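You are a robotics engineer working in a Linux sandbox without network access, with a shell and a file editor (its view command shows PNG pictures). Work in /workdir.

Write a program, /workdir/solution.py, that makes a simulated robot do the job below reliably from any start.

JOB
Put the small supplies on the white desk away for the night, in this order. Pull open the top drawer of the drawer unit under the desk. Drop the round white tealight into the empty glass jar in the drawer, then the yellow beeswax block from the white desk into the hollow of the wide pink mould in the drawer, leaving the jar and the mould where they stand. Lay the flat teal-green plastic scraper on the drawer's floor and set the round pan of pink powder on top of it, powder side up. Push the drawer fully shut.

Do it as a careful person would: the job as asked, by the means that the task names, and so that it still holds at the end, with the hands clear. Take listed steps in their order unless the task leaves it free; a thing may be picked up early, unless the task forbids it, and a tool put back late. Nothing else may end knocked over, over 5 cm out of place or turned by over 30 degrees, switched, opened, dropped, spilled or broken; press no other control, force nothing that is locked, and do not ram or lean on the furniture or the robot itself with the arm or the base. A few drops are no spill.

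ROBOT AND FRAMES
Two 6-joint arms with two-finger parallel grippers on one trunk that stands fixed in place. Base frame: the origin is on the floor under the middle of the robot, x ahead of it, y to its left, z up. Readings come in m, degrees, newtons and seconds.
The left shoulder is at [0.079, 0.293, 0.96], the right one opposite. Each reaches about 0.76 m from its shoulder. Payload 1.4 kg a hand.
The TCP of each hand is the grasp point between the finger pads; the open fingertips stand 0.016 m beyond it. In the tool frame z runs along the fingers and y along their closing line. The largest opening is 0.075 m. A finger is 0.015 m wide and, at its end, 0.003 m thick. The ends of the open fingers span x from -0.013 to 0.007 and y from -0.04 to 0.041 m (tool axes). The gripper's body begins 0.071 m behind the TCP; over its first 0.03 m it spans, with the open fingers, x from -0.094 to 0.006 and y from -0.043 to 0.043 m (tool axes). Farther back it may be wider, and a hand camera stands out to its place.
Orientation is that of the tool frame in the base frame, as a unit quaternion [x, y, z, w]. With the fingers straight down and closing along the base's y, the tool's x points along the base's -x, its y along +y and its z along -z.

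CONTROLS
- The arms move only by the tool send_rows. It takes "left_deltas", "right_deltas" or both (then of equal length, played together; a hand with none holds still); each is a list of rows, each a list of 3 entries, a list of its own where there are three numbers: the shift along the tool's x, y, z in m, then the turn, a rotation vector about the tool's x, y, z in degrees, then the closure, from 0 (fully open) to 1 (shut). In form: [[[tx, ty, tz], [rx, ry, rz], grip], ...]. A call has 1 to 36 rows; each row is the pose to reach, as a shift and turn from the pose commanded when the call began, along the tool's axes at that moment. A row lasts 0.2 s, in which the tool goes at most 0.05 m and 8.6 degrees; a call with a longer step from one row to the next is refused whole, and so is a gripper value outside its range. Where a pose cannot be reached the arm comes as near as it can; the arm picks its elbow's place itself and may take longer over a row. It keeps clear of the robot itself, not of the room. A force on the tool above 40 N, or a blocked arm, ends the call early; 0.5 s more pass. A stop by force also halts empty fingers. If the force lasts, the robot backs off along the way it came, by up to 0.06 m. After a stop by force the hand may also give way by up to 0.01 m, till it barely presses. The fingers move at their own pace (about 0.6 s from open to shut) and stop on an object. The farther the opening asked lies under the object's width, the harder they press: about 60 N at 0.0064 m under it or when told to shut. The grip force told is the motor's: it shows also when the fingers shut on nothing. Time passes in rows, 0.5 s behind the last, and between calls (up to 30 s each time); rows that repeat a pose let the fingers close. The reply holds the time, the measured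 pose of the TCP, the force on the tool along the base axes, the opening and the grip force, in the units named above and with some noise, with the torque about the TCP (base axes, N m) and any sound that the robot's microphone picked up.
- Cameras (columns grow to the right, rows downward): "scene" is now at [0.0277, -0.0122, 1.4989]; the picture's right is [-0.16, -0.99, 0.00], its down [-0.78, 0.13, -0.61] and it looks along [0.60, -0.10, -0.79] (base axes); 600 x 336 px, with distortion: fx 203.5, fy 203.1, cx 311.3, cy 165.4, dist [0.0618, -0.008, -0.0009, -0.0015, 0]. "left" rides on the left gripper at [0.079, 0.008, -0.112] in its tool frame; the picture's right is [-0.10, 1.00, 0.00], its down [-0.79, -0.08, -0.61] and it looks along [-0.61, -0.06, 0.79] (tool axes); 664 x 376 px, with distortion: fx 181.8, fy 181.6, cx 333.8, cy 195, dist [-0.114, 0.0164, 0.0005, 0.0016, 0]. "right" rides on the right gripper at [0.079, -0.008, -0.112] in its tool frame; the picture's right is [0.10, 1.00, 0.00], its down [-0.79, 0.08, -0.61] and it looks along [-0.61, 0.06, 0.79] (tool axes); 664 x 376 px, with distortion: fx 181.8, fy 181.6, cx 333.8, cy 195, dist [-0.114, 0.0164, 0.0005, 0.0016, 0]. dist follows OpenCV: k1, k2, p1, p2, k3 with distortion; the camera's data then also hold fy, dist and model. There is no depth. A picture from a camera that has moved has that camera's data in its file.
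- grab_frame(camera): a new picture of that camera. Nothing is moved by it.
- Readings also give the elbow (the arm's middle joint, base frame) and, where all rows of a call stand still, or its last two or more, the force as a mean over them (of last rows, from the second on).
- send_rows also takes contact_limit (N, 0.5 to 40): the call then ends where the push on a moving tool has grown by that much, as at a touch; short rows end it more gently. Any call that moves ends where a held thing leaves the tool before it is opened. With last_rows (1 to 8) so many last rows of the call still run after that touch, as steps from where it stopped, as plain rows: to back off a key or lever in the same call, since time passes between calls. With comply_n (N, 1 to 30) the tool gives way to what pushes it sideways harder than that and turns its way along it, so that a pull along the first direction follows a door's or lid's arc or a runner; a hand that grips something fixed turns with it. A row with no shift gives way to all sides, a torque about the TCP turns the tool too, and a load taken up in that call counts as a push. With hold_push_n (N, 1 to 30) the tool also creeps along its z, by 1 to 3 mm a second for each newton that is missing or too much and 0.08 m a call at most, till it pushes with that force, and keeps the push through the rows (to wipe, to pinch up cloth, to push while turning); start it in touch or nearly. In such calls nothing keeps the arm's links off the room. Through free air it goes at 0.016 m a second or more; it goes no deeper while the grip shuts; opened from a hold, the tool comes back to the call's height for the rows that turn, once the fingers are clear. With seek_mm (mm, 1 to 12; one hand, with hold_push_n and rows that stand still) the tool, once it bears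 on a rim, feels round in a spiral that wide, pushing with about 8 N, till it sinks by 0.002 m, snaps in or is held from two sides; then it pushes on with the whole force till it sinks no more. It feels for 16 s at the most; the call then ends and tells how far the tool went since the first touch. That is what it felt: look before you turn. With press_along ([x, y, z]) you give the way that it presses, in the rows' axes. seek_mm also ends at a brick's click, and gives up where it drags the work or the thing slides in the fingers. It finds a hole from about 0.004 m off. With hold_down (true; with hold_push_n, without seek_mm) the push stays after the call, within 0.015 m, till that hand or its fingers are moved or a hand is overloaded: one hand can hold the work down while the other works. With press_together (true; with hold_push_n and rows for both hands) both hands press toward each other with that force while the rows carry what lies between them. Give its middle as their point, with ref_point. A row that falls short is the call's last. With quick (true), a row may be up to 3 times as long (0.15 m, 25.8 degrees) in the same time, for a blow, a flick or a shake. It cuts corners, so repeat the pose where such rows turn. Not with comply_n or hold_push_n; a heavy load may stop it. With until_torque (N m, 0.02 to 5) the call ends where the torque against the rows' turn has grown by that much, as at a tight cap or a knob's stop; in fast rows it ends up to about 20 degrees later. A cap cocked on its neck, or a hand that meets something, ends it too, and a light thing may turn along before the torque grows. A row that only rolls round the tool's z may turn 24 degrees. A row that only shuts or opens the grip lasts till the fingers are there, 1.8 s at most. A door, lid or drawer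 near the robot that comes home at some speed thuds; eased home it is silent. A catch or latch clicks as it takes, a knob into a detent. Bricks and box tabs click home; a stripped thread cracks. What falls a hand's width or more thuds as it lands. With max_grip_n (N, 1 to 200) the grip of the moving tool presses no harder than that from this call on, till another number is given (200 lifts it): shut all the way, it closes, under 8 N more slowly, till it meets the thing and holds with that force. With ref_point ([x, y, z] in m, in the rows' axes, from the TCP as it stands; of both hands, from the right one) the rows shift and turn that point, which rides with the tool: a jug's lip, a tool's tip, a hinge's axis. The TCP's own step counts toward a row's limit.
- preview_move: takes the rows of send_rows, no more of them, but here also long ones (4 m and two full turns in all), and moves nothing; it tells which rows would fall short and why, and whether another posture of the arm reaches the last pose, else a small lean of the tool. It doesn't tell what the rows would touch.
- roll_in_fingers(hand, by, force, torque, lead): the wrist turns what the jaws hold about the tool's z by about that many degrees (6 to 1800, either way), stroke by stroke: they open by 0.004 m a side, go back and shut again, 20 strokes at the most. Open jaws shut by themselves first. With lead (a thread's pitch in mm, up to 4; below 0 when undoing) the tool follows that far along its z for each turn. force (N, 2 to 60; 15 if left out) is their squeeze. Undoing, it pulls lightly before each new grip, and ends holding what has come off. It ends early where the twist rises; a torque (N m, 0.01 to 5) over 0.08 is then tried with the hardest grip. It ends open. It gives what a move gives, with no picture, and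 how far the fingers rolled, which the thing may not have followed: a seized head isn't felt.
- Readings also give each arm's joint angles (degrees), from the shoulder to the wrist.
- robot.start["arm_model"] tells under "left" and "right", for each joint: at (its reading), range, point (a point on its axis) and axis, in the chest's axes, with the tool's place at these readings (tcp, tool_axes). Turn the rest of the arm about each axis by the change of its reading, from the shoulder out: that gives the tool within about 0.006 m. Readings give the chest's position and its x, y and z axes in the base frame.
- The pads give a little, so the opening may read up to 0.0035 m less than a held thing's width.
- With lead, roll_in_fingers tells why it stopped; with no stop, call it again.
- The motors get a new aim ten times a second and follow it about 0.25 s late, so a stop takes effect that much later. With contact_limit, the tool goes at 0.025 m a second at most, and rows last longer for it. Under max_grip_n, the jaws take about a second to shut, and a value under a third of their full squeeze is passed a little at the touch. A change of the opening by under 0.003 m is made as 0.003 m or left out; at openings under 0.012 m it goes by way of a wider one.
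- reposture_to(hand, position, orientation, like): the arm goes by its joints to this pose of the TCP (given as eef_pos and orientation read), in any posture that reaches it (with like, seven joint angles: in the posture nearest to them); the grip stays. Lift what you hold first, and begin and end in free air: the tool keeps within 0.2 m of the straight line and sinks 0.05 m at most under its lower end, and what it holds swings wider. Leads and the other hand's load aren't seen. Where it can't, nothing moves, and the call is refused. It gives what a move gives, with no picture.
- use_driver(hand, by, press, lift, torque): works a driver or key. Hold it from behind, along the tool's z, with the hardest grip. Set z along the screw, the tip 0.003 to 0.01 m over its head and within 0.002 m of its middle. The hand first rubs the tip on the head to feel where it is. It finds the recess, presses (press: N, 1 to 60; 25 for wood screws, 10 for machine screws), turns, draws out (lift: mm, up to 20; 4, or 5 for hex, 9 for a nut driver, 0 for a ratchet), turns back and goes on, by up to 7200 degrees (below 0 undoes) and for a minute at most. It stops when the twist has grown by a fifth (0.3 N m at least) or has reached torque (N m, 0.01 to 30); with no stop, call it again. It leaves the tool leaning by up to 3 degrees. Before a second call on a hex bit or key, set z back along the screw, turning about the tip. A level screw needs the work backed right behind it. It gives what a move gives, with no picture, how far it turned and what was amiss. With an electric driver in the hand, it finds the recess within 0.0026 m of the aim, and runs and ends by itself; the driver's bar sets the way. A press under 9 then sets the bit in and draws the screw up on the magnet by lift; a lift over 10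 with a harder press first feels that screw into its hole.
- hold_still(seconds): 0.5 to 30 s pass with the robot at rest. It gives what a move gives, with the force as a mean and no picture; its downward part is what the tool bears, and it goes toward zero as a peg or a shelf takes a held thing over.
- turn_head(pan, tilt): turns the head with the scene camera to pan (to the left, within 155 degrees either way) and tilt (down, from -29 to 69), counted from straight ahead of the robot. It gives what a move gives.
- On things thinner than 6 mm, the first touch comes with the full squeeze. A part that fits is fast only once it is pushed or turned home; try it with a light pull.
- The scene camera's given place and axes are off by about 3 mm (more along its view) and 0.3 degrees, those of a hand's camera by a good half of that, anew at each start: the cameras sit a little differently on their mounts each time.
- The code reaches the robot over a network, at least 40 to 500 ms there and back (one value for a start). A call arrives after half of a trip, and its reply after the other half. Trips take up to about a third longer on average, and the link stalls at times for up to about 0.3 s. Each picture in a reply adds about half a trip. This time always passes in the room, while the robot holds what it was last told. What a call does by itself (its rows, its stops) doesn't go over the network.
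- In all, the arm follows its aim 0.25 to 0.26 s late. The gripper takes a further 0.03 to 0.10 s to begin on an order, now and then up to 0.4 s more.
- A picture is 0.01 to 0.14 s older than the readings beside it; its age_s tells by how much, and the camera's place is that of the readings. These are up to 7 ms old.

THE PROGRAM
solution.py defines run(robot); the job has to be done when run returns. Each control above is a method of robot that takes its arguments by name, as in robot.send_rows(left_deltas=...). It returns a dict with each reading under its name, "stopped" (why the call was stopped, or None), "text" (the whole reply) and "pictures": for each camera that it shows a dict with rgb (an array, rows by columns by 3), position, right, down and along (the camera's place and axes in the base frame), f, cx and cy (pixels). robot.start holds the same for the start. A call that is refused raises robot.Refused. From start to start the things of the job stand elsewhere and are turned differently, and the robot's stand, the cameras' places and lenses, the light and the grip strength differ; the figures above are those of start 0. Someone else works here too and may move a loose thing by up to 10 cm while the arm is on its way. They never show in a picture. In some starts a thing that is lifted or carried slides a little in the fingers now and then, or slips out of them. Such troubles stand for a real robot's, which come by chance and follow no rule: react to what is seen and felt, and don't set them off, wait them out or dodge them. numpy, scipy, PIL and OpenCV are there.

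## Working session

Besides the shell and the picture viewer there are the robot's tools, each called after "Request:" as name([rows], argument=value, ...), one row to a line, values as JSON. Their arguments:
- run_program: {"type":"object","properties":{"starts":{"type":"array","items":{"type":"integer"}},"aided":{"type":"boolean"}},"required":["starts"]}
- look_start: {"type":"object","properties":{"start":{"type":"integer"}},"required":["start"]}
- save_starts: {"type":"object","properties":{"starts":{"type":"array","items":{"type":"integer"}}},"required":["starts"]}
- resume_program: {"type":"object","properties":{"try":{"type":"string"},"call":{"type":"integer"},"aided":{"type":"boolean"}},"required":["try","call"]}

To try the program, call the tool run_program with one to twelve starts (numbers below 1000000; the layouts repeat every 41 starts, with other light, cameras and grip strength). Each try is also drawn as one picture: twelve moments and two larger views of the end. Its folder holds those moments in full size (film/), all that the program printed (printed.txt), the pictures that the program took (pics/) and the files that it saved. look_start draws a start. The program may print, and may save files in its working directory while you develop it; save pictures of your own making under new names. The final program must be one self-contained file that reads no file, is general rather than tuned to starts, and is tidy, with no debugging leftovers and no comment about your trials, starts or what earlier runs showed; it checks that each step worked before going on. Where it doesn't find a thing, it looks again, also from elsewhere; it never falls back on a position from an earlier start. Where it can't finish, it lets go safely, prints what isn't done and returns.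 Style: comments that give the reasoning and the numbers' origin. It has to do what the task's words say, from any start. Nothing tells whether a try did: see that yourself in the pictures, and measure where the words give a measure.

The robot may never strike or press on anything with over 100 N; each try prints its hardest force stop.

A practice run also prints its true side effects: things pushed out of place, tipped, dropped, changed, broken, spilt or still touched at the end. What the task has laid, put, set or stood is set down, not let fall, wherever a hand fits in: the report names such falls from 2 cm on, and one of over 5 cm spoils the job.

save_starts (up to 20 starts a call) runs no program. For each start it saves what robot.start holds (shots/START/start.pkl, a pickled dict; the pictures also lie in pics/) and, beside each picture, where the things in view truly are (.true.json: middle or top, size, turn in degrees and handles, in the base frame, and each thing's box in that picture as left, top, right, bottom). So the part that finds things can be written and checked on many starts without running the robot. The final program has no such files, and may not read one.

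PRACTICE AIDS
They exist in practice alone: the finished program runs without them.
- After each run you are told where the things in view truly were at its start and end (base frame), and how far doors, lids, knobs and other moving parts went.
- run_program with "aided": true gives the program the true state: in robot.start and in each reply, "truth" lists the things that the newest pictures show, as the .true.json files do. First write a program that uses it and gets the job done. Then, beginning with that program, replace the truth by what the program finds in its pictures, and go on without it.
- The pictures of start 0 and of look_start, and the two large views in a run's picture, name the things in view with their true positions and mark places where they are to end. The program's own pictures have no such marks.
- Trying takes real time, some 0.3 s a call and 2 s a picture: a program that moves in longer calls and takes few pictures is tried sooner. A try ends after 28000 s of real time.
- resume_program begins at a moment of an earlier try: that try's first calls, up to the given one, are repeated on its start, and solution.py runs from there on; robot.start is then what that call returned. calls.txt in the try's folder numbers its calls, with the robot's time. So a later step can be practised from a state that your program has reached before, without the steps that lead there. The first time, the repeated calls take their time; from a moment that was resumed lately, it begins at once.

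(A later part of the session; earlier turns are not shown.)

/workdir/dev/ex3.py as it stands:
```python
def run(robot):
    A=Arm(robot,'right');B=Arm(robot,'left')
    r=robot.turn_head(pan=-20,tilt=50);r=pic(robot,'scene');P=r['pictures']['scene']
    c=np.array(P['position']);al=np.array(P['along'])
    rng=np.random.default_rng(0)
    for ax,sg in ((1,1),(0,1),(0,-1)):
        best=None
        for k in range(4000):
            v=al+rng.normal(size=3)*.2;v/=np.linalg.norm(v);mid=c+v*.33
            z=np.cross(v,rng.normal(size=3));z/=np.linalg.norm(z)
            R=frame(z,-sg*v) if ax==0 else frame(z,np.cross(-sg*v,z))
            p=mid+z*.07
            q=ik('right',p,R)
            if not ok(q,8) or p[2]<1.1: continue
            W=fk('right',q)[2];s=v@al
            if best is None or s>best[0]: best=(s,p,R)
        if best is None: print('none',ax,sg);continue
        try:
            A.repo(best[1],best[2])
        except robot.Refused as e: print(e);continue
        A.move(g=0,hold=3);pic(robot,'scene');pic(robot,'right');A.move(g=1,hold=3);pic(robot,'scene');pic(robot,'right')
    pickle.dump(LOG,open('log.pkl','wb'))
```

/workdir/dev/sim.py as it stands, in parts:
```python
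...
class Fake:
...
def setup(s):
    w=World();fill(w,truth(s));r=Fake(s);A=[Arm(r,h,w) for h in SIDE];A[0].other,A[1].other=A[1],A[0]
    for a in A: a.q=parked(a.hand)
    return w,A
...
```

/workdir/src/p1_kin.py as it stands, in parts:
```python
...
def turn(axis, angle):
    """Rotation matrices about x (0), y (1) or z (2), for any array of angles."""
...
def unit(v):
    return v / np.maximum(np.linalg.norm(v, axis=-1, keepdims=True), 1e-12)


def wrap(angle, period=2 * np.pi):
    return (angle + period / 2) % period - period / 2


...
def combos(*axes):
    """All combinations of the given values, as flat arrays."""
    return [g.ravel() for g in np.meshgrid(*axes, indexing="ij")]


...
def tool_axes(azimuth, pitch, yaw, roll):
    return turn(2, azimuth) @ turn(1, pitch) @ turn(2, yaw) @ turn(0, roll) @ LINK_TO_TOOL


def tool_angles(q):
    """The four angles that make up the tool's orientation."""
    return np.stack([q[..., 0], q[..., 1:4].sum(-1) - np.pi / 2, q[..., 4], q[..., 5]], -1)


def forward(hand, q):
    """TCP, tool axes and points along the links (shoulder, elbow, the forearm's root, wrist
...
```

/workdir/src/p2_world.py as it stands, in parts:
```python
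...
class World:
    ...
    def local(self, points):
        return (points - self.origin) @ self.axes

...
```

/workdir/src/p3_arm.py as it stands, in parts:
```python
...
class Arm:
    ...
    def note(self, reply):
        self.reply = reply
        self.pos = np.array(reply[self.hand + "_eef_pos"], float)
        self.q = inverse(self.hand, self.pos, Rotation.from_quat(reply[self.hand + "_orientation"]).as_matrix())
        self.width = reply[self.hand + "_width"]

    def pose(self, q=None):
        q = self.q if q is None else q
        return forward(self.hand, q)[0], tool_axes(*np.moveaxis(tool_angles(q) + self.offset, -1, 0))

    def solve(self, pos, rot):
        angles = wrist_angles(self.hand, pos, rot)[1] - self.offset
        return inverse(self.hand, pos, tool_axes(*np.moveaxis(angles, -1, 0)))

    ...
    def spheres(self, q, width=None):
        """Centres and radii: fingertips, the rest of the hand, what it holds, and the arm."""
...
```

```bash
cd /workdir; cat > src/p4_view.py <<'E'
# ------------------------------------------------------------------ pictures
class View:
    """A picture with its camera. `hidden` marks where the robot itself is in the way."""

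    def __init__(self, picture):
        self.rgb = picture["rgb"].astype(np.float32)
        self.grey = self.rgb.mean(2)
        self.focal = np.array([picture["f"], picture.get("fy", picture["f"])])
        self.centre = np.array([picture["cx"], picture["cy"]])
        self.dist = np.array(picture.get("dist", np.zeros(5)), float)
        self.pos = np.array(picture["position"], float)
        self.rot = Rotation.from_matrix(np.stack([picture[k] for k in ("right", "down", "along")], 1)).as_matrix()
        self.hidden = np.zeros(self.grey.shape, np.uint8)

    def pixels(self, local):
        """Pixels of points given in the camera's own axes; far outside where there are none."""
        xy = local[..., :2] / np.maximum(local[..., 2:], 1e-4)
        x, y, r2 = xy[..., 0], xy[..., 1], (xy ** 2).sum(-1)
        k1, k2, p1, p2, _ = self.dist
        bent = xy * (1 + k1 * r2 + k2 * r2 * r2)[..., None] + np.stack(
            [2 * p1 * x * y + p2 * (r2 + 2 * x * x), p1 * (r2 + 2 * y * y) + 2 * p2 * x * y], -1)
        return np.where((r2 < 5.5)[..., None], bent * self.focal + self.centre, -999.0)

    def project(self, points):
        return self.pixels((points - self.pos) @ self.rot)

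    def at(self, uv, image):
        """The image between its pixels; NaN outside of it and behind the robot."""
        place = [uv[..., 1], uv[..., 0]]
        blocked = map_coordinates(self.hidden, place, order=0, cval=1) > 0
        return np.where(blocked, np.nan, map_coordinates(image, place, order=1, mode="nearest"))

    def sample(self, points, image):
        return self.at(self.project(points), image)

    def hide_balls(self, centres, radii):
        """Mark spheres as hidden, by their outline as seen from the camera."""
        angles = np.linspace(0, 2 * np.pi, 14)[:, None]
        for centre, radius in zip(centres, radii):
            sight = centre - self.pos
            side = unit(np.cross(sight, [0.3, 0.5, 0.8]))
            rim = centre + radius * (np.cos(angles) * side + np.sin(angles) * np.cross(unit(sight), side))
            self.hide_hull(rim)

    def hide_hull(self, points, grow=0):
        uv = self.project(points)
        uv = uv[uv[:, 0] > -999]
        if len(uv) > 2:
            hull = cv2.convexHull(np.round(uv).astype(np.int32))
            cv2.fillConvexPoly(self.hidden, hull, 1)
            if grow:
                cv2.polylines(self.hidden, [hull], True, 1, 2 * grow)

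    def hide_robot(self, arms):
        x, y, z = combos([-0.08, 0.16], np.linspace(-0.42, 0.42, 15), [0.865, 0.9])
        self.hide_hull(np.stack([x, y, z], 1))
        for arm in arms:
            centres, radii = arm.spheres(arm.q)
            shoulder, elbow = forward(arm.hand, arm.q)[2][:2]
            self.hide_balls(centres, radii + 0.012)
            self.hide_balls(shoulder + np.linspace(-0.15, 1, 8)[:, None] * (elbow - shoulder), [0.052] * 8)

    def segments(self):
        """Straight edges: for each, the normal of its plane of sight, the ray to its middle
        (both in the camera's axes) and the angle that it spans."""
        x, y = np.meshgrid(np.arange(-420.0, 420), np.arange(-260.0, 240))
        focal = self.focal[0]
        uv = self.pixels(np.stack([x / focal, y / focal, np.ones_like(x)], -1)).astype(np.float32)
        flat = cv2.remap(self.grey, uv[..., 0], uv[..., 1], cv2.INTER_CUBIC, borderMode=cv2.BORDER_REPLICATE)
        found = cv2.createLineSegmentDetector(cv2.LSD_REFINE_STD, 0.8, 0.8, 1.0).detect(
            flat.clip(0, 255).astype(np.uint8))[0]
        ends = np.zeros((0, 2, 2)) if found is None else found.reshape(-1, 2, 2)
        rays = unit(np.concatenate([(ends - [420, 260]) / focal, np.ones(ends.shape[:2] + (1,))], -1))
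        share = np.linspace(0, 1, 9)[:, None]
        along = self.pixels(rays[:, :1] * (1 - share) + rays[:, 1:] * share)
        normals = np.cross(rays[:, 0], rays[:, 1])
        span = np.linalg.norm(normals, axis=1)
        keep = (span > 0.07) & (np.isnan(self.at(along, self.grey)).mean(1) < 0.3)
        return unit(normals[keep]), unit(rays[keep].sum(1)), span[keep]


def robust_step(residual, jacobian, sigma, prior_info, prior_pull, scale):
    """One Gauss-Newton step in which residuals well beyond `scale` lose their weight."""
    weight = 1 / (1 + (residual / scale) ** 2) ** 2 / sigma ** 2
    info = jacobian.T @ (jacobian * weight[:, None]) + prior_info
    return -np.linalg.solve(info, jacobian.T @ (weight * residual) + prior_info @ prior_pull), info


def learn_tilt(arm, view):
    """Most straight edges in the room run along the desk's three axes. How they lie in a hand's
    picture tells the hand's true orientation to about 0.3 degrees, and so the arm's offsets."""
    normals, middles, span = view.segments()
    sigma = np.hypot(0.004 / span, 0.004)           # 0.75 px over the length, and 0.25 degrees
    angles = tool_angles(arm.q)
    in_tool = tool_axes(*angles).T @ view.rot

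    def misfit(offset):
        axes = (tool_axes(*(angles + offset)) @ in_tool).T @ arm.world.axes
        return normals @ axes / np.maximum(np.sqrt(1 - (middles @ axes) ** 2), 0.2)

    # Play in the gears shifts the offsets a little from posture to posture.
    cov = arm.offset_cov + np.eye(4) * rad(0.25) ** 2
    offset, rows, info = arm.offset.copy(), np.arange(len(span)), np.linalg.inv(cov)
    for width in (0.06, 0.03, 0.015, 0.008, 0.004, 0, 0, 0):
        all_three = misfit(offset)
        nearest = np.abs(all_three).argmin(1)
        residual = all_three[rows, nearest]
        jacobian = np.stack([(misfit(offset + 1e-5 * e)[rows, nearest] - residual) / 1e-5 for e in np.eye(4)], 1)
        step, info = robust_step(residual, jacobian, sigma, np.linalg.inv(cov), offset - arm.offset,
                                 2 * np.hypot(sigma, width))
        offset += step
    arm.offset, arm.offset_cov = offset, np.linalg.inv(info)


def hand_view(arm, picture):
    """The view of a hand's camera, put where the camera truly is."""
    view = View(picture)
    pos, read, _ = forward(arm.hand, arm.q)
    view.hide_robot([arm.other])
    for side in (1, -1):                            # its own fingers and body
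        pad = arm.width / 2
        finger = [[x, side * (pad + y), z] for x, z, thick in ((0.007, 0.016, 0.003), (-0.006, 0.016, 0.003),
                  (0.008, -0.058, 0.026), (-0.095, -0.058, 0.026)) for y in (0, thick)]
        view.hide_hull(pos + np.array(finger) @ read.T, grow=5)
    body = np.stack(combos([-0.095, 0.008], [-0.048, 0.048], [-0.056, -0.087]), 1)
    view.hide_hull(pos + body @ read.T, grow=4)
    column = np.stack(combos([-0.06, -0.012], [-0.032, 0.032], [-0.08, -0.11, -0.13]), 1)
    view.hide_hull(pos + column @ read.T, grow=4)
    learn_tilt(arm, view)
    error = arm.pose()[1] @ read.T
    view.pos, view.rot = pos + error @ (view.pos - pos), error @ view.rot
    return view


def edge_offsets(view, uv, normals, image, reach):
    """Where along each normal (px, within `reach`) the image falls most steeply, and how steeply."""
    steps = np.arange(-reach, reach + 0.1, 0.5)
    profile = view.at(uv[:, None] + steps[:, None] * normals[:, None], image)
    fall = gaussian_filter1d(-np.gradient(profile, 0.5, axis=1), 1.0, axis=1, truncate=2)
    blocked = np.isnan(fall[:, len(steps) // 2])
    fall = np.nan_to_num(fall)
    k, rows = fall[:, 1:-1].argmax(1) + 1, np.arange(len(uv))
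    before, peak, after = fall[rows, k - 1], fall[rows, k], fall[rows, k + 1]
    shift = 0.25 * (before - after) / np.minimum(before - 2 * peak + after, -1e-6)
    return steps[k] + shift.clip(-0.5, 0.5), np.where(blocked | (before == 0) | (after == 0), 0, peak)


def box_mean(image, rows, cols, least=0.25):
    """For each cell, the mean of `image` over the given offsets (from, to); NaN where less than
    the share `least` of them was seen."""
    kernel = np.zeros((2 * max(np.abs(rows)) + 1, 2 * max(np.abs(cols)) + 1), np.float32)
    r, c = kernel.shape[0] // 2, kernel.shape[1] // 2
    kernel[r + rows[0]:r + rows[1] + 1, c + cols[0]:c + cols[1] + 1] = 1
    return kernel_mean(image, kernel, least)


def kernel_mean(image, kernel, least):
    kernel = np.float32(kernel / kernel.sum())
    total, seen = (cv2.filter2D(np.float32(layer), -1, kernel, borderType=cv2.BORDER_CONSTANT)
                   for layer in (np.nan_to_num(image), np.isfinite(image)))
    return np.where(seen > least, total / np.maximum(seen, 1e-3), np.nan)


# ------------------------------------------------------------ finding the desk
def find_desk(view):
    """The desk frame (origin, heading) from the free corner of the white top, or None."""
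    # The room's level edges run two ways, at right angles: this gives the heading but for quarter turns.
    normals, _, span = view.segments()
    level = np.cross(normals @ view.rot.T, UP)
    headings, trial = np.arctan2(level[:, 1], level[:, 0]), rad(np.arange(0, 90, 0.25))
    votes = (span * np.exp(-(wrap(trial[:, None] - headings, np.pi / 2) / rad(1.2)) ** 2)).sum(1)
    light, cell = np.log(view.rgb[..., 2] + 8), 0.005        # blue parts the white top best from the beige floor
    a, u = np.meshgrid(*[np.arange(-1.3, 1.3, cell)] * 2, indexing="ij")
    best = (0.0, None, None)
    for heading in trial[votes.argmax()] + np.arange(4) * np.pi / 2:
        plane = np.stack([a, u, np.full_like(a, DESK_TOP)], -1) @ turn(2, heading).T
        top = view.sample(plane, light)
        # A corner is bright inside both of its edges, and the strip behind the front edge is even.
        front = box_mean(top, (-6, -2), (-110, -4)) - box_mean(top, (2, 6), (-110, -4))
        end = box_mean(top, (-60, -4), (-6, -2)) - box_mean(top, (-60, -4), (2, 6))
        beyond = np.nan_to_num(box_mean(top, (-6, -2), (4, 24)) - box_mean(top, (2, 6), (4, 24)))
        rough = box_mean(np.abs(top - box_mean(top, (-3, 3), (-3, 3))), (-60, -4), (-100, -4))
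        score = np.nan_to_num(np.minimum(front, end) + 0.3 * (front + end) - np.abs(beyond) - 5 * rough, nan=-1)
        score[np.hypot(a, u - DESK_END) > 0.9] = -1          # the handle is within the robot's reach
        k = np.unravel_index(score.argmax(), score.shape)
        if score[k] > best[0]:
            best = (score[k], plane[k], heading)
    if best[1] is None:
        return None
    # Fit the two edges to a fraction of a pixel. Points and outward normals are from the corner.
    front, end = np.linspace(-0.7, -0.01, 70), np.linspace(-0.33, -0.01, 40)
    points = np.vstack([np.outer(front, [0, 1, 0]), np.outer(end, [1, 0, 0])])
    outward = np.repeat([[1, 0, 0], [0, 1, 0]], [len(front), len(end)], axis=0)
    fit = np.r_[best[1][:2], best[2]]

    def place(x, shift=0.0):
        return view.project(np.r_[x[:2], DESK_TOP] + (points + shift) @ turn(2, x[2]).T)

    for reach in (4, 3, 2, 2):
        uv = place(fit)
        run = unit(place(fit, 0.001 * np.cross(UP, outward)) - uv)
        normals = np.stack([-run[:, 1], run[:, 0]], 1)
        offset, strength = edge_offsets(view, uv, normals, view.grey, reach)
        jacobian = np.stack([((place(fit + 1e-5 * e) - uv) * normals).sum(1) / 1e-5 for e in np.eye(3)], 1)
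        good = strength > 3
        if min(good[:len(front)].sum(), good[len(front):].sum()) < 8:
            return None
        fit += robust_step(-offset[good], jacobian[good], 0.3, np.eye(3), np.zeros(3), reach / 2)[0]
    return np.r_[fit[:2], 0] - turn(2, fit[2]) @ [DESK_EDGE, DESK_END, 0], wrap(fit[2])


E
cat > t.py <<'E'
exec(open('dev/sim.py').read())
E=[]
for s in range(40):
    w,A=setup(s);st=Fake(s).start
    for a in A: a.note(st)
    v=View(st['pictures']['scene']);v.hide_robot(A);t=time.time()
    f=find_desk(v)
    if f is None: print(s,None);continue
    e=np.r_[w.local(f[0])[:2]*1000,np.degrees(wrap(f[1]-w.heading))]
    if np.abs(e[:2]).max()>9 or abs(e[2])>.8: print(s,round(np.degrees(w.heading)),e,round(time.time()-t,1))
    if np.abs(e).max()<30:E.append(e)
print(len(E),np.mean(E,0),np.std(E,0))
O=[]
for s in range(40):
    w,A=setup(s);st=Fake(s).start
    for a in A: a.note(st)
    vs=[hand_view(a,st['pictures'][a.hand]) for a in A];O.append(np.degrees(np.r_[A[0].offset,A[1].offset]))
print(np.mean(O,0),np.std(O,0))
v=View(st['pictures']['scene']);v.hide_robot(A)
ims=[cv2.resize(x.rgb+x.hidden[...,None]*np.array([60,0,0]),(664,376)) for x in vs+[v]]
cv2.imwrite('pics/a.png',np.hstack(ims)[...,::-1].clip(0,255))
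E
python3 t.py
```

```text
0 -135 [-1.802  9.034  0.165] 0.8
4 -135 [-374.899 -725.679  176.705] 0.8
6 -135 [ 0.413 13.037 -0.305] 0.7
7 90 [ 6.906 -1.957  1.156] 0.7
9 -90 [ 0.711 15.748  0.101] 0.7
10 -135 [ 0.345 10.196  0.061] 0.7
11 -90 [ 10.968 214.712  -0.86 ] 0.7
13 90 [  13.016 -355.405   -1.017] 0.7
14 90 [7.525 9.626 0.624] 0.7
15 -90 [  5.815 237.971   0.008] 0.7
16 -90 [-235.886 -985.63   -90.918] 0.7
18 -90 [-238.059 -974.736  -92.151] 0.7
19 -135 [  3.463 217.87    0.14 ] 0.7
20 90 [4.695 9.612 0.651] 0.7
21 -135 [  5.634 -83.504   0.116] 0.7
24 -90 [-242.671 -978.97   -90.749] 0.7
25 -90 [  6.442 204.518  -0.511] 0.7
26 90 [5.419 3.82  0.92 ] 0.7
27 -135 [   4.329 -299.753    0.006] 0.7
28 90 [5.124 0.692 0.82 ] 0.7
32 -135 [ 11.117 226.939  -0.2  ] 0.8
34 -90 [ 2.74  15.687  0.026] 0.8
36 -90 [-1.752  9.438  0.024] 0.8
37 -90 [-408.815  -49.914   89.961] 0.8
38 -90 [-229.026 -973.083  -90.114] 0.8
39 -135 [-3.131 10.612  0.568] 0.8
26 [3.114 4.429 0.202] [3.711 6.    0.371]
[-0.151 -0.156  0.069  0.149  0.147  0.109 -0.196 -0.144] [0.993 2.504 1.279 0.989 1.062 2.013 1.676 1.065][ WARN:0@37.983] global loadsave.cpp:1063 imwrite_ Unsupported depth image for selected encoder is fallbacked to CV_8U.
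```

View /workdir/pics/a.png

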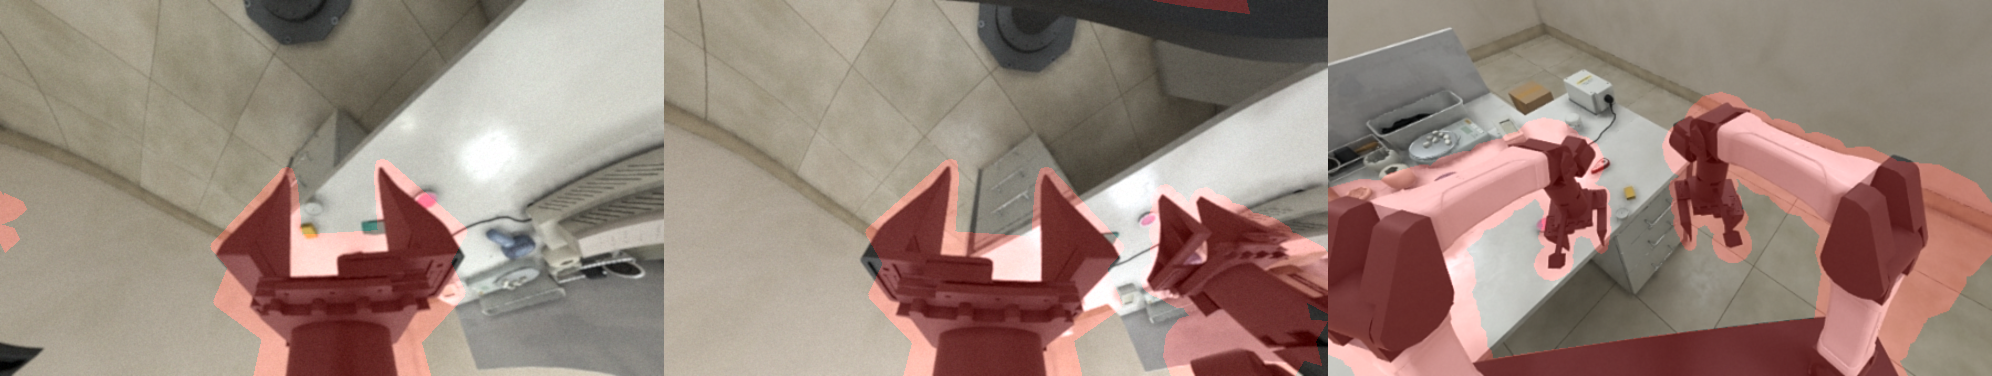

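```bash
cd /workdir; ls; ls src dev runs; wc -l src/*.py dev/*.py
```

```text
dev
kin0.py
pics
runs
shots
solution.py
src
start0
t.py
tab.py
dev:
cam.py
ex.py
ex1.py
ex2.py
ex3.py
ex4.py
fit0.py
kin.py
man.py
mos.py
sim.py

runs:
002_start1
004_start0
005_start0
006_start27
007_start36
007_start8

src:
dev_log.py
p1_kin.py
p2_world.py
p3_arm.py
p4_view.py
p6_drawer.py
   28 src/dev_log.py
  116 src/p1_kin.py
  118 src/p2_world.py
  207 src/p3_arm.py
  211 src/p4_view.py
   78 src/p6_drawer.py
   35 dev/cam.py
   22 dev/ex.py
   24 dev/ex1.py
   26 dev/ex2.py
   22 dev/ex3.py
   26 dev/ex4.py
   35 dev/fit0.py
   35 dev/kin.py
   39 dev/man.py
   13 dev/mos.py
   26 dev/sim.py
 1061 total
```

```bash
cd /workdir; cat src/p1_kin.py src/p2_world.py
```

```text
import numpy as np
import cv2
from scipy.ndimage import gaussian_filter, gaussian_filter1d, map_coordinates
from scipy.spatial.transform import Rotation

UP = np.array([0.0, 0.0, 1.0])
rad = np.radians


class Trouble(Exception):
    """A step that cannot be finished; the text says why."""


# ---------------------------------------------------------------- kinematics
# Link lengths are those of robot.start["arm_model"], brought to its zero posture. Joints are
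# signed so that both arms share one model: azimuth, shoulder, elbow, wrist pitch, yaw and roll.
SIDE = {"left": 1.0, "right": -1.0}
UPPER, FORE, FORE_RISE, WRIST = 0.264, 0.245, 0.06, 0.074
WRIST_TO_TCP = np.array([0.044, 0.0, 0.1663])          # tool axes
LINK_TO_TOOL = np.array([[0, 0, 1.0], [0, 1, 0], [-1, 0, 0]])
# The joints' ranges less 3 degrees; the elbow stays 8 degrees short of straight (13.8).
Q_LOW = rad([-140, -60, 22, -85, -80, -115])
Q_HIGH = rad([140, 115, 168, 85, 80, 115])


def turn(axis, angle):
    """Rotation matrices about x (0), y (1) or z (2), for any array of angles."""
    c, s = np.cos(angle), np.sin(angle)
    i, j = (axis + 1) % 3, (axis + 2) % 3
    m = np.zeros(np.shape(angle) + (3, 3))
    m[..., axis, axis] = 1
    m[..., i, i] = m[..., j, j] = c
    m[..., j, i], m[..., i, j] = s, -s
    return m


def unit(v):
    return v / np.maximum(np.linalg.norm(v, axis=-1, keepdims=True), 1e-12)


def wrap(angle, period=2 * np.pi):
    return (angle + period / 2) % period - period / 2


def apply(rot, v):
    return (rot @ np.asarray(v, float)[..., None])[..., 0]


def combos(*axes):
    """All combinations of the given values, as flat arrays."""
    return [g.ravel() for g in np.meshgrid(*axes, indexing="ij")]


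def mount(hand):
    return np.array([0.06, 0.3 * SIDE[hand], 0.96])


def tool_axes(azimuth, pitch, yaw, roll):
    return turn(2, azimuth) @ turn(1, pitch) @ turn(2, yaw) @ turn(0, roll) @ LINK_TO_TOOL


def tool_angles(q):
    """The four angles that make up the tool's orientation."""
    return np.stack([q[..., 0], q[..., 1:4].sum(-1) - np.pi / 2, q[..., 4], q[..., 5]], -1)


def forward(hand, q):
    """TCP, tool axes and points along the links (shoulder, elbow, the forearm's root, wrist
    pitch joint, wrist centre, wrist yaw motor)."""
    base = turn(2, q[..., 0])
    upper = base @ turn(1, q[..., 1])
    fore = upper @ turn(1, q[..., 2] - np.pi / 2)
    link = fore @ turn(1, q[..., 3])
    shoulder = mount(hand) + 0.02 * base[..., 0]
    elbow = shoulder + UPPER * upper[..., 2]
    root = elbow + FORE_RISE * fore[..., 2]
    pitch = root + FORE * fore[..., 0]
    wrist = pitch + WRIST * link[..., 0]
    rot = link @ turn(2, q[..., 4]) @ turn(0, q[..., 5]) @ LINK_TO_TOOL
    points = np.stack([shoulder, elbow, root, pitch, wrist, wrist + 0.052 * link[..., 2]], -2)
    return wrist + rot @ WRIST_TO_TCP, rot, points


def wrist_angles(hand, pos, rot):
    wrist = pos - rot @ WRIST_TO_TCP - mount(hand)
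    azimuth = np.arctan2(wrist[..., 1], wrist[..., 0])
    m = turn(2, -azimuth) @ rot @ LINK_TO_TOOL.T
    return wrist, np.stack([azimuth, np.arctan2(-m[..., 2, 0], m[..., 0, 0]),
                            np.arcsin(np.clip(m[..., 1, 0], -1, 1)),
                            np.arctan2(-m[..., 1, 2], m[..., 1, 1])], -1)


def inverse(hand, pos, rot):
    """Joint angles, elbow up. Beyond the reach the elbow reads straight, which is out of range."""
    wrist, angles = wrist_angles(hand, pos, rot)
    azimuth, pitch, yaw, roll = np.moveaxis(angles, -1, 0)
    r = np.hypot(wrist[..., 0], wrist[..., 1]) - 0.02 - WRIST * np.cos(pitch)
    z = wrist[..., 2] + WRIST * np.sin(pitch)
    fore = np.hypot(FORE, FORE_RISE)
    bend = np.arccos(np.clip((r * r + z * z - UPPER ** 2 - fore ** 2) / (2 * UPPER * fore), -1, 1))
    shoulder = np.arctan2(r, z) - np.arctan2(fore * np.sin(bend), UPPER + fore * np.cos(bend))
    elbow = bend + np.arctan2(FORE_RISE, FORE)
    return np.stack([azimuth, shoulder, elbow, pitch - shoulder - elbow + np.pi / 2, yaw, roll], -1)


def slack(q):
    """How far the tightest joint is from its end; negative when out of range."""
    return np.minimum(q - Q_LOW, Q_HIGH - q).min(-1)


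def pointing(yaw, tilt):
    """Tool axes with a level closing line. The camera is on the side opposite to the heading
    `yaw`; a positive tilt swings the fingers toward that heading and lowers the camera."""
    return turn(2, yaw) @ turn(1, -np.asarray(tilt)) @ np.diag([-1.0, 1.0, -1.0])


# ------------------------------------------------------------------ the room
# The furniture was measured in calibrated pictures. Its place and heading are found anew at
# every start. The desk frame has its origin on the floor under the shut top handle, with `a`
# the way the drawer opens, `u` along the desk's edge (toward its free end) and z up.
DESK_TOP, DESK_EDGE, DESK_END, DESK_START = 0.75, -0.002, 0.236, -0.98
CLEAR_DEPTH = 0.34                  # the strip in front of the cord, where the supplies lie
TRAVEL = 0.535                      # of the drawer
BAR_Z, BAR_WIDTH = 0.57, 0.012      # the handle
PANEL_FACE, PANEL_BACK, PANEL_TOP, PANEL_HALF = -0.04, -0.058, 0.63, 0.2
FLOOR_Z, WALL_TOP, INNER_HALF, INNER_FRONT, INNER_BACK = 0.537, 0.608, 0.16, -0.068, -0.614
# Length, width, height and corner radius of the loose things.
SIZE = {"tealight": (0.038, 0.038, 0.017, 0.019), "block": (0.045, 0.03, 0.016, 0.002),
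        "scraper": (0.075, 0.05, 0.007, 0.005), "pan": (0.05, 0.05, 0.012, 0.025),
        "roller": (0.08, 0.038, 0.016, 0.012), "jar": (0.063, 0.063, 0.068, 0.0315),
        "mould": (0.112, 0.112, 0.035, 0.056), "pegs": (0.09, 0.09, 0.015, 0.002)}

# The hand as spheres (x, y, z, radius in tool axes), from pictures of it. A finger is a triangular
# plate that thickens from 3 mm at the tip to 24 mm at the root; its y counts from the pad.
TIP = 0.016
FINGER = np.array([[0.004, 0.002, 0.014, 0.002], [-0.004, 0.002, 0.014, 0.002],
                   [0.002, 0.005, -0.004, 0.005], [-0.017, 0.005, -0.004, 0.005],
                   [-0.001, 0.008, -0.026, 0.008], [-0.034, 0.008, -0.026, 0.008],
                   [-0.004, 0.012, -0.05, 0.012], [-0.045, 0.012, -0.05, 0.012],
                   [-0.083, 0.012, -0.062, 0.012]])
BODY = np.array([[x, y, -0.074, 0.014] for x in (-0.082, -0.044, -0.006) for y in (-0.032, 0, 0.032)]
                + [[-0.044, 0, z, 0.034] for z in (-0.105, -0.135, -0.17)]
                + [[-0.085, 0, -0.1, 0.016], [0.01, 0, -0.122, 0.012], [0.045, 0, -0.122, 0.012]])
CAMERA_BALL = np.array([0.086, 0.008, -0.121, 0.018])
TIPS = 8                            # the first spheres of a hand are those of its fingertips
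# The arm as spheres: between which two points of forward(), how far along, and the radius.
LINKS = np.array([[5, 5, 0, 0.043], [3, 4, 0.5, 0.04], [3, 3, 0, 0.045], [2, 3, 0.8, 0.038],
                  [2, 3, 0.6, 0.038], [2, 3, 0.4, 0.038], [2, 3, 0.2, 0.04], [2, 2, 0, 0.045],
                  [1, 1, 0, 0.05], [0, 1, 0.75, 0.04]])


class Thing:
    """A loose thing: the middle of its foot (base frame) and the heading of its long side."""

    def __init__(self, name, pos, yaw=0.0):
        self.name, self.pos, self.yaw = name, np.array(pos, float), float(yaw)
        self.length, self.width, self.height, self.corner = SIZE[name]
        self.round = self.length == self.width

    def solid(self):
        return (*self.pos[:2], self.yaw, self.length / 2, self.width / 2, self.corner,
                self.pos[2], self.pos[2] + self.height)


def distance(points, solid):
    """Signed distance to an upright prism (x, y, yaw, half length, half width, corner radius,
    bottom, top)."""
    x, y, yaw, half_l, half_w, corner, low, high = solid
    dx, dy, c, s = points[..., 0] - x, points[..., 1] - y, np.cos(yaw), np.sin(yaw)
    a = np.abs(c * dx + s * dy) - (half_l - corner)
    b = np.abs(c * dy - s * dx) - (half_w - corner)
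    flat = np.sqrt(np.maximum(a, 0) ** 2 + np.maximum(b, 0) ** 2) + np.minimum(np.maximum(a, b), 0) - corner
    tall = np.maximum(low - points[..., 2], points[..., 2] - high)
    return np.sqrt(np.maximum(flat, 0) ** 2 + np.maximum(tall, 0) ** 2) + np.minimum(np.maximum(flat, tall), 0)


class World:
    """What is known of the room."""

    def __init__(self):
        self.origin, self.heading = None, 0.0
        self.opening = 0.0
        self.things = {}

    @property
    def axes(self):
        return turn(2, self.heading)

    def point(self, a, u, z):
        return self.origin + np.stack(np.broadcast_arrays(a, u, z), -1) @ self.axes.T

    def local(self, points):
        return (points - self.origin) @ self.axes

    def box(self, a0, a1, u0, u1, z0, z1):
        x, y, _ = self.point((a0 + a1) / 2, (u0 + u1) / 2, 0.0)
        return x, y, self.heading, (a1 - a0) / 2, (u1 - u0) / 2, 0.0, z0, z1

    def in_drawer(self, pos):
        return pos[2] < PANEL_TOP

    def slide_to(self, opening):
        """Note the drawer's new opening; what stands in it rides along."""
        for thing in self.things.values():
            if self.in_drawer(thing.pos):
                thing.pos = thing.pos + (opening - self.opening) * self.axes[:, 0]
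        self.opening = opening

    def solids(self, skip=()):
        """The obstacles by name: the robot's own stand, the furniture and the loose things."""
        found = {"platform": (0.04, 0, 0, 0.115, 0.41, 0, 0.865, 0.9),
                 "column": (0, 0, 0, 0.07, 0.07, 0.07, 0, 1.6)}
        if self.origin is not None:
            s = self.opening
            found.update(
                desk=self.box(-1.0, DESK_EDGE, -1.6, DESK_END, 0.725, DESK_TOP),
                cord=self.box(-0.39, -CLEAR_DEPTH, -0.5, 0.2, DESK_TOP, 0.76),
                clutter=self.box(-1.0, -0.385, -1.6, DESK_END, DESK_TOP, 0.875),
                shelf=self.box(-1.0, -0.68, -1.6, 0.0, DESK_TOP, 1.25),
                side_desk=self.box(-0.33, 1.2, -1.6, DESK_START, 0.0, 0.9),
                unit=self.box(-0.7, PANEL_FACE, -0.205, DESK_END, 0.0, 0.65),
                low_handle=self.box(PANEL_FACE, 0.006, -0.085, 0.085, 0.39, 0.42),
                panel=self.box(s + PANEL_BACK, s + PANEL_FACE, -PANEL_HALF, PANEL_HALF, 0.497, PANEL_TOP),
                handle=self.box(s + PANEL_FACE, s + 0.006, -0.085, 0.085, BAR_Z - 0.006, BAR_Z + 0.006))
            if s > 0.02:
                found.update(
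                    floor=self.box(PANEL_FACE, s + PANEL_FACE, -0.175, 0.175, 0.51, FLOOR_Z),
                    front_wall=self.box(s + INNER_FRONT, s + PANEL_BACK, -0.175, 0.175, 0.51, WALL_TOP),
                    near_wall=self.box(PANEL_FACE, s + PANEL_FACE, -0.175, -INNER_HALF, 0.51, WALL_TOP),
                    far_wall=self.box(PANEL_FACE, s + PANEL_FACE, INNER_HALF, 0.175, 0.51, WALL_TOP))
        found.update({name: thing.solid() for name, thing in self.things.items()})
        return {name: solid for name, solid in found.items() if name not in skip}
```

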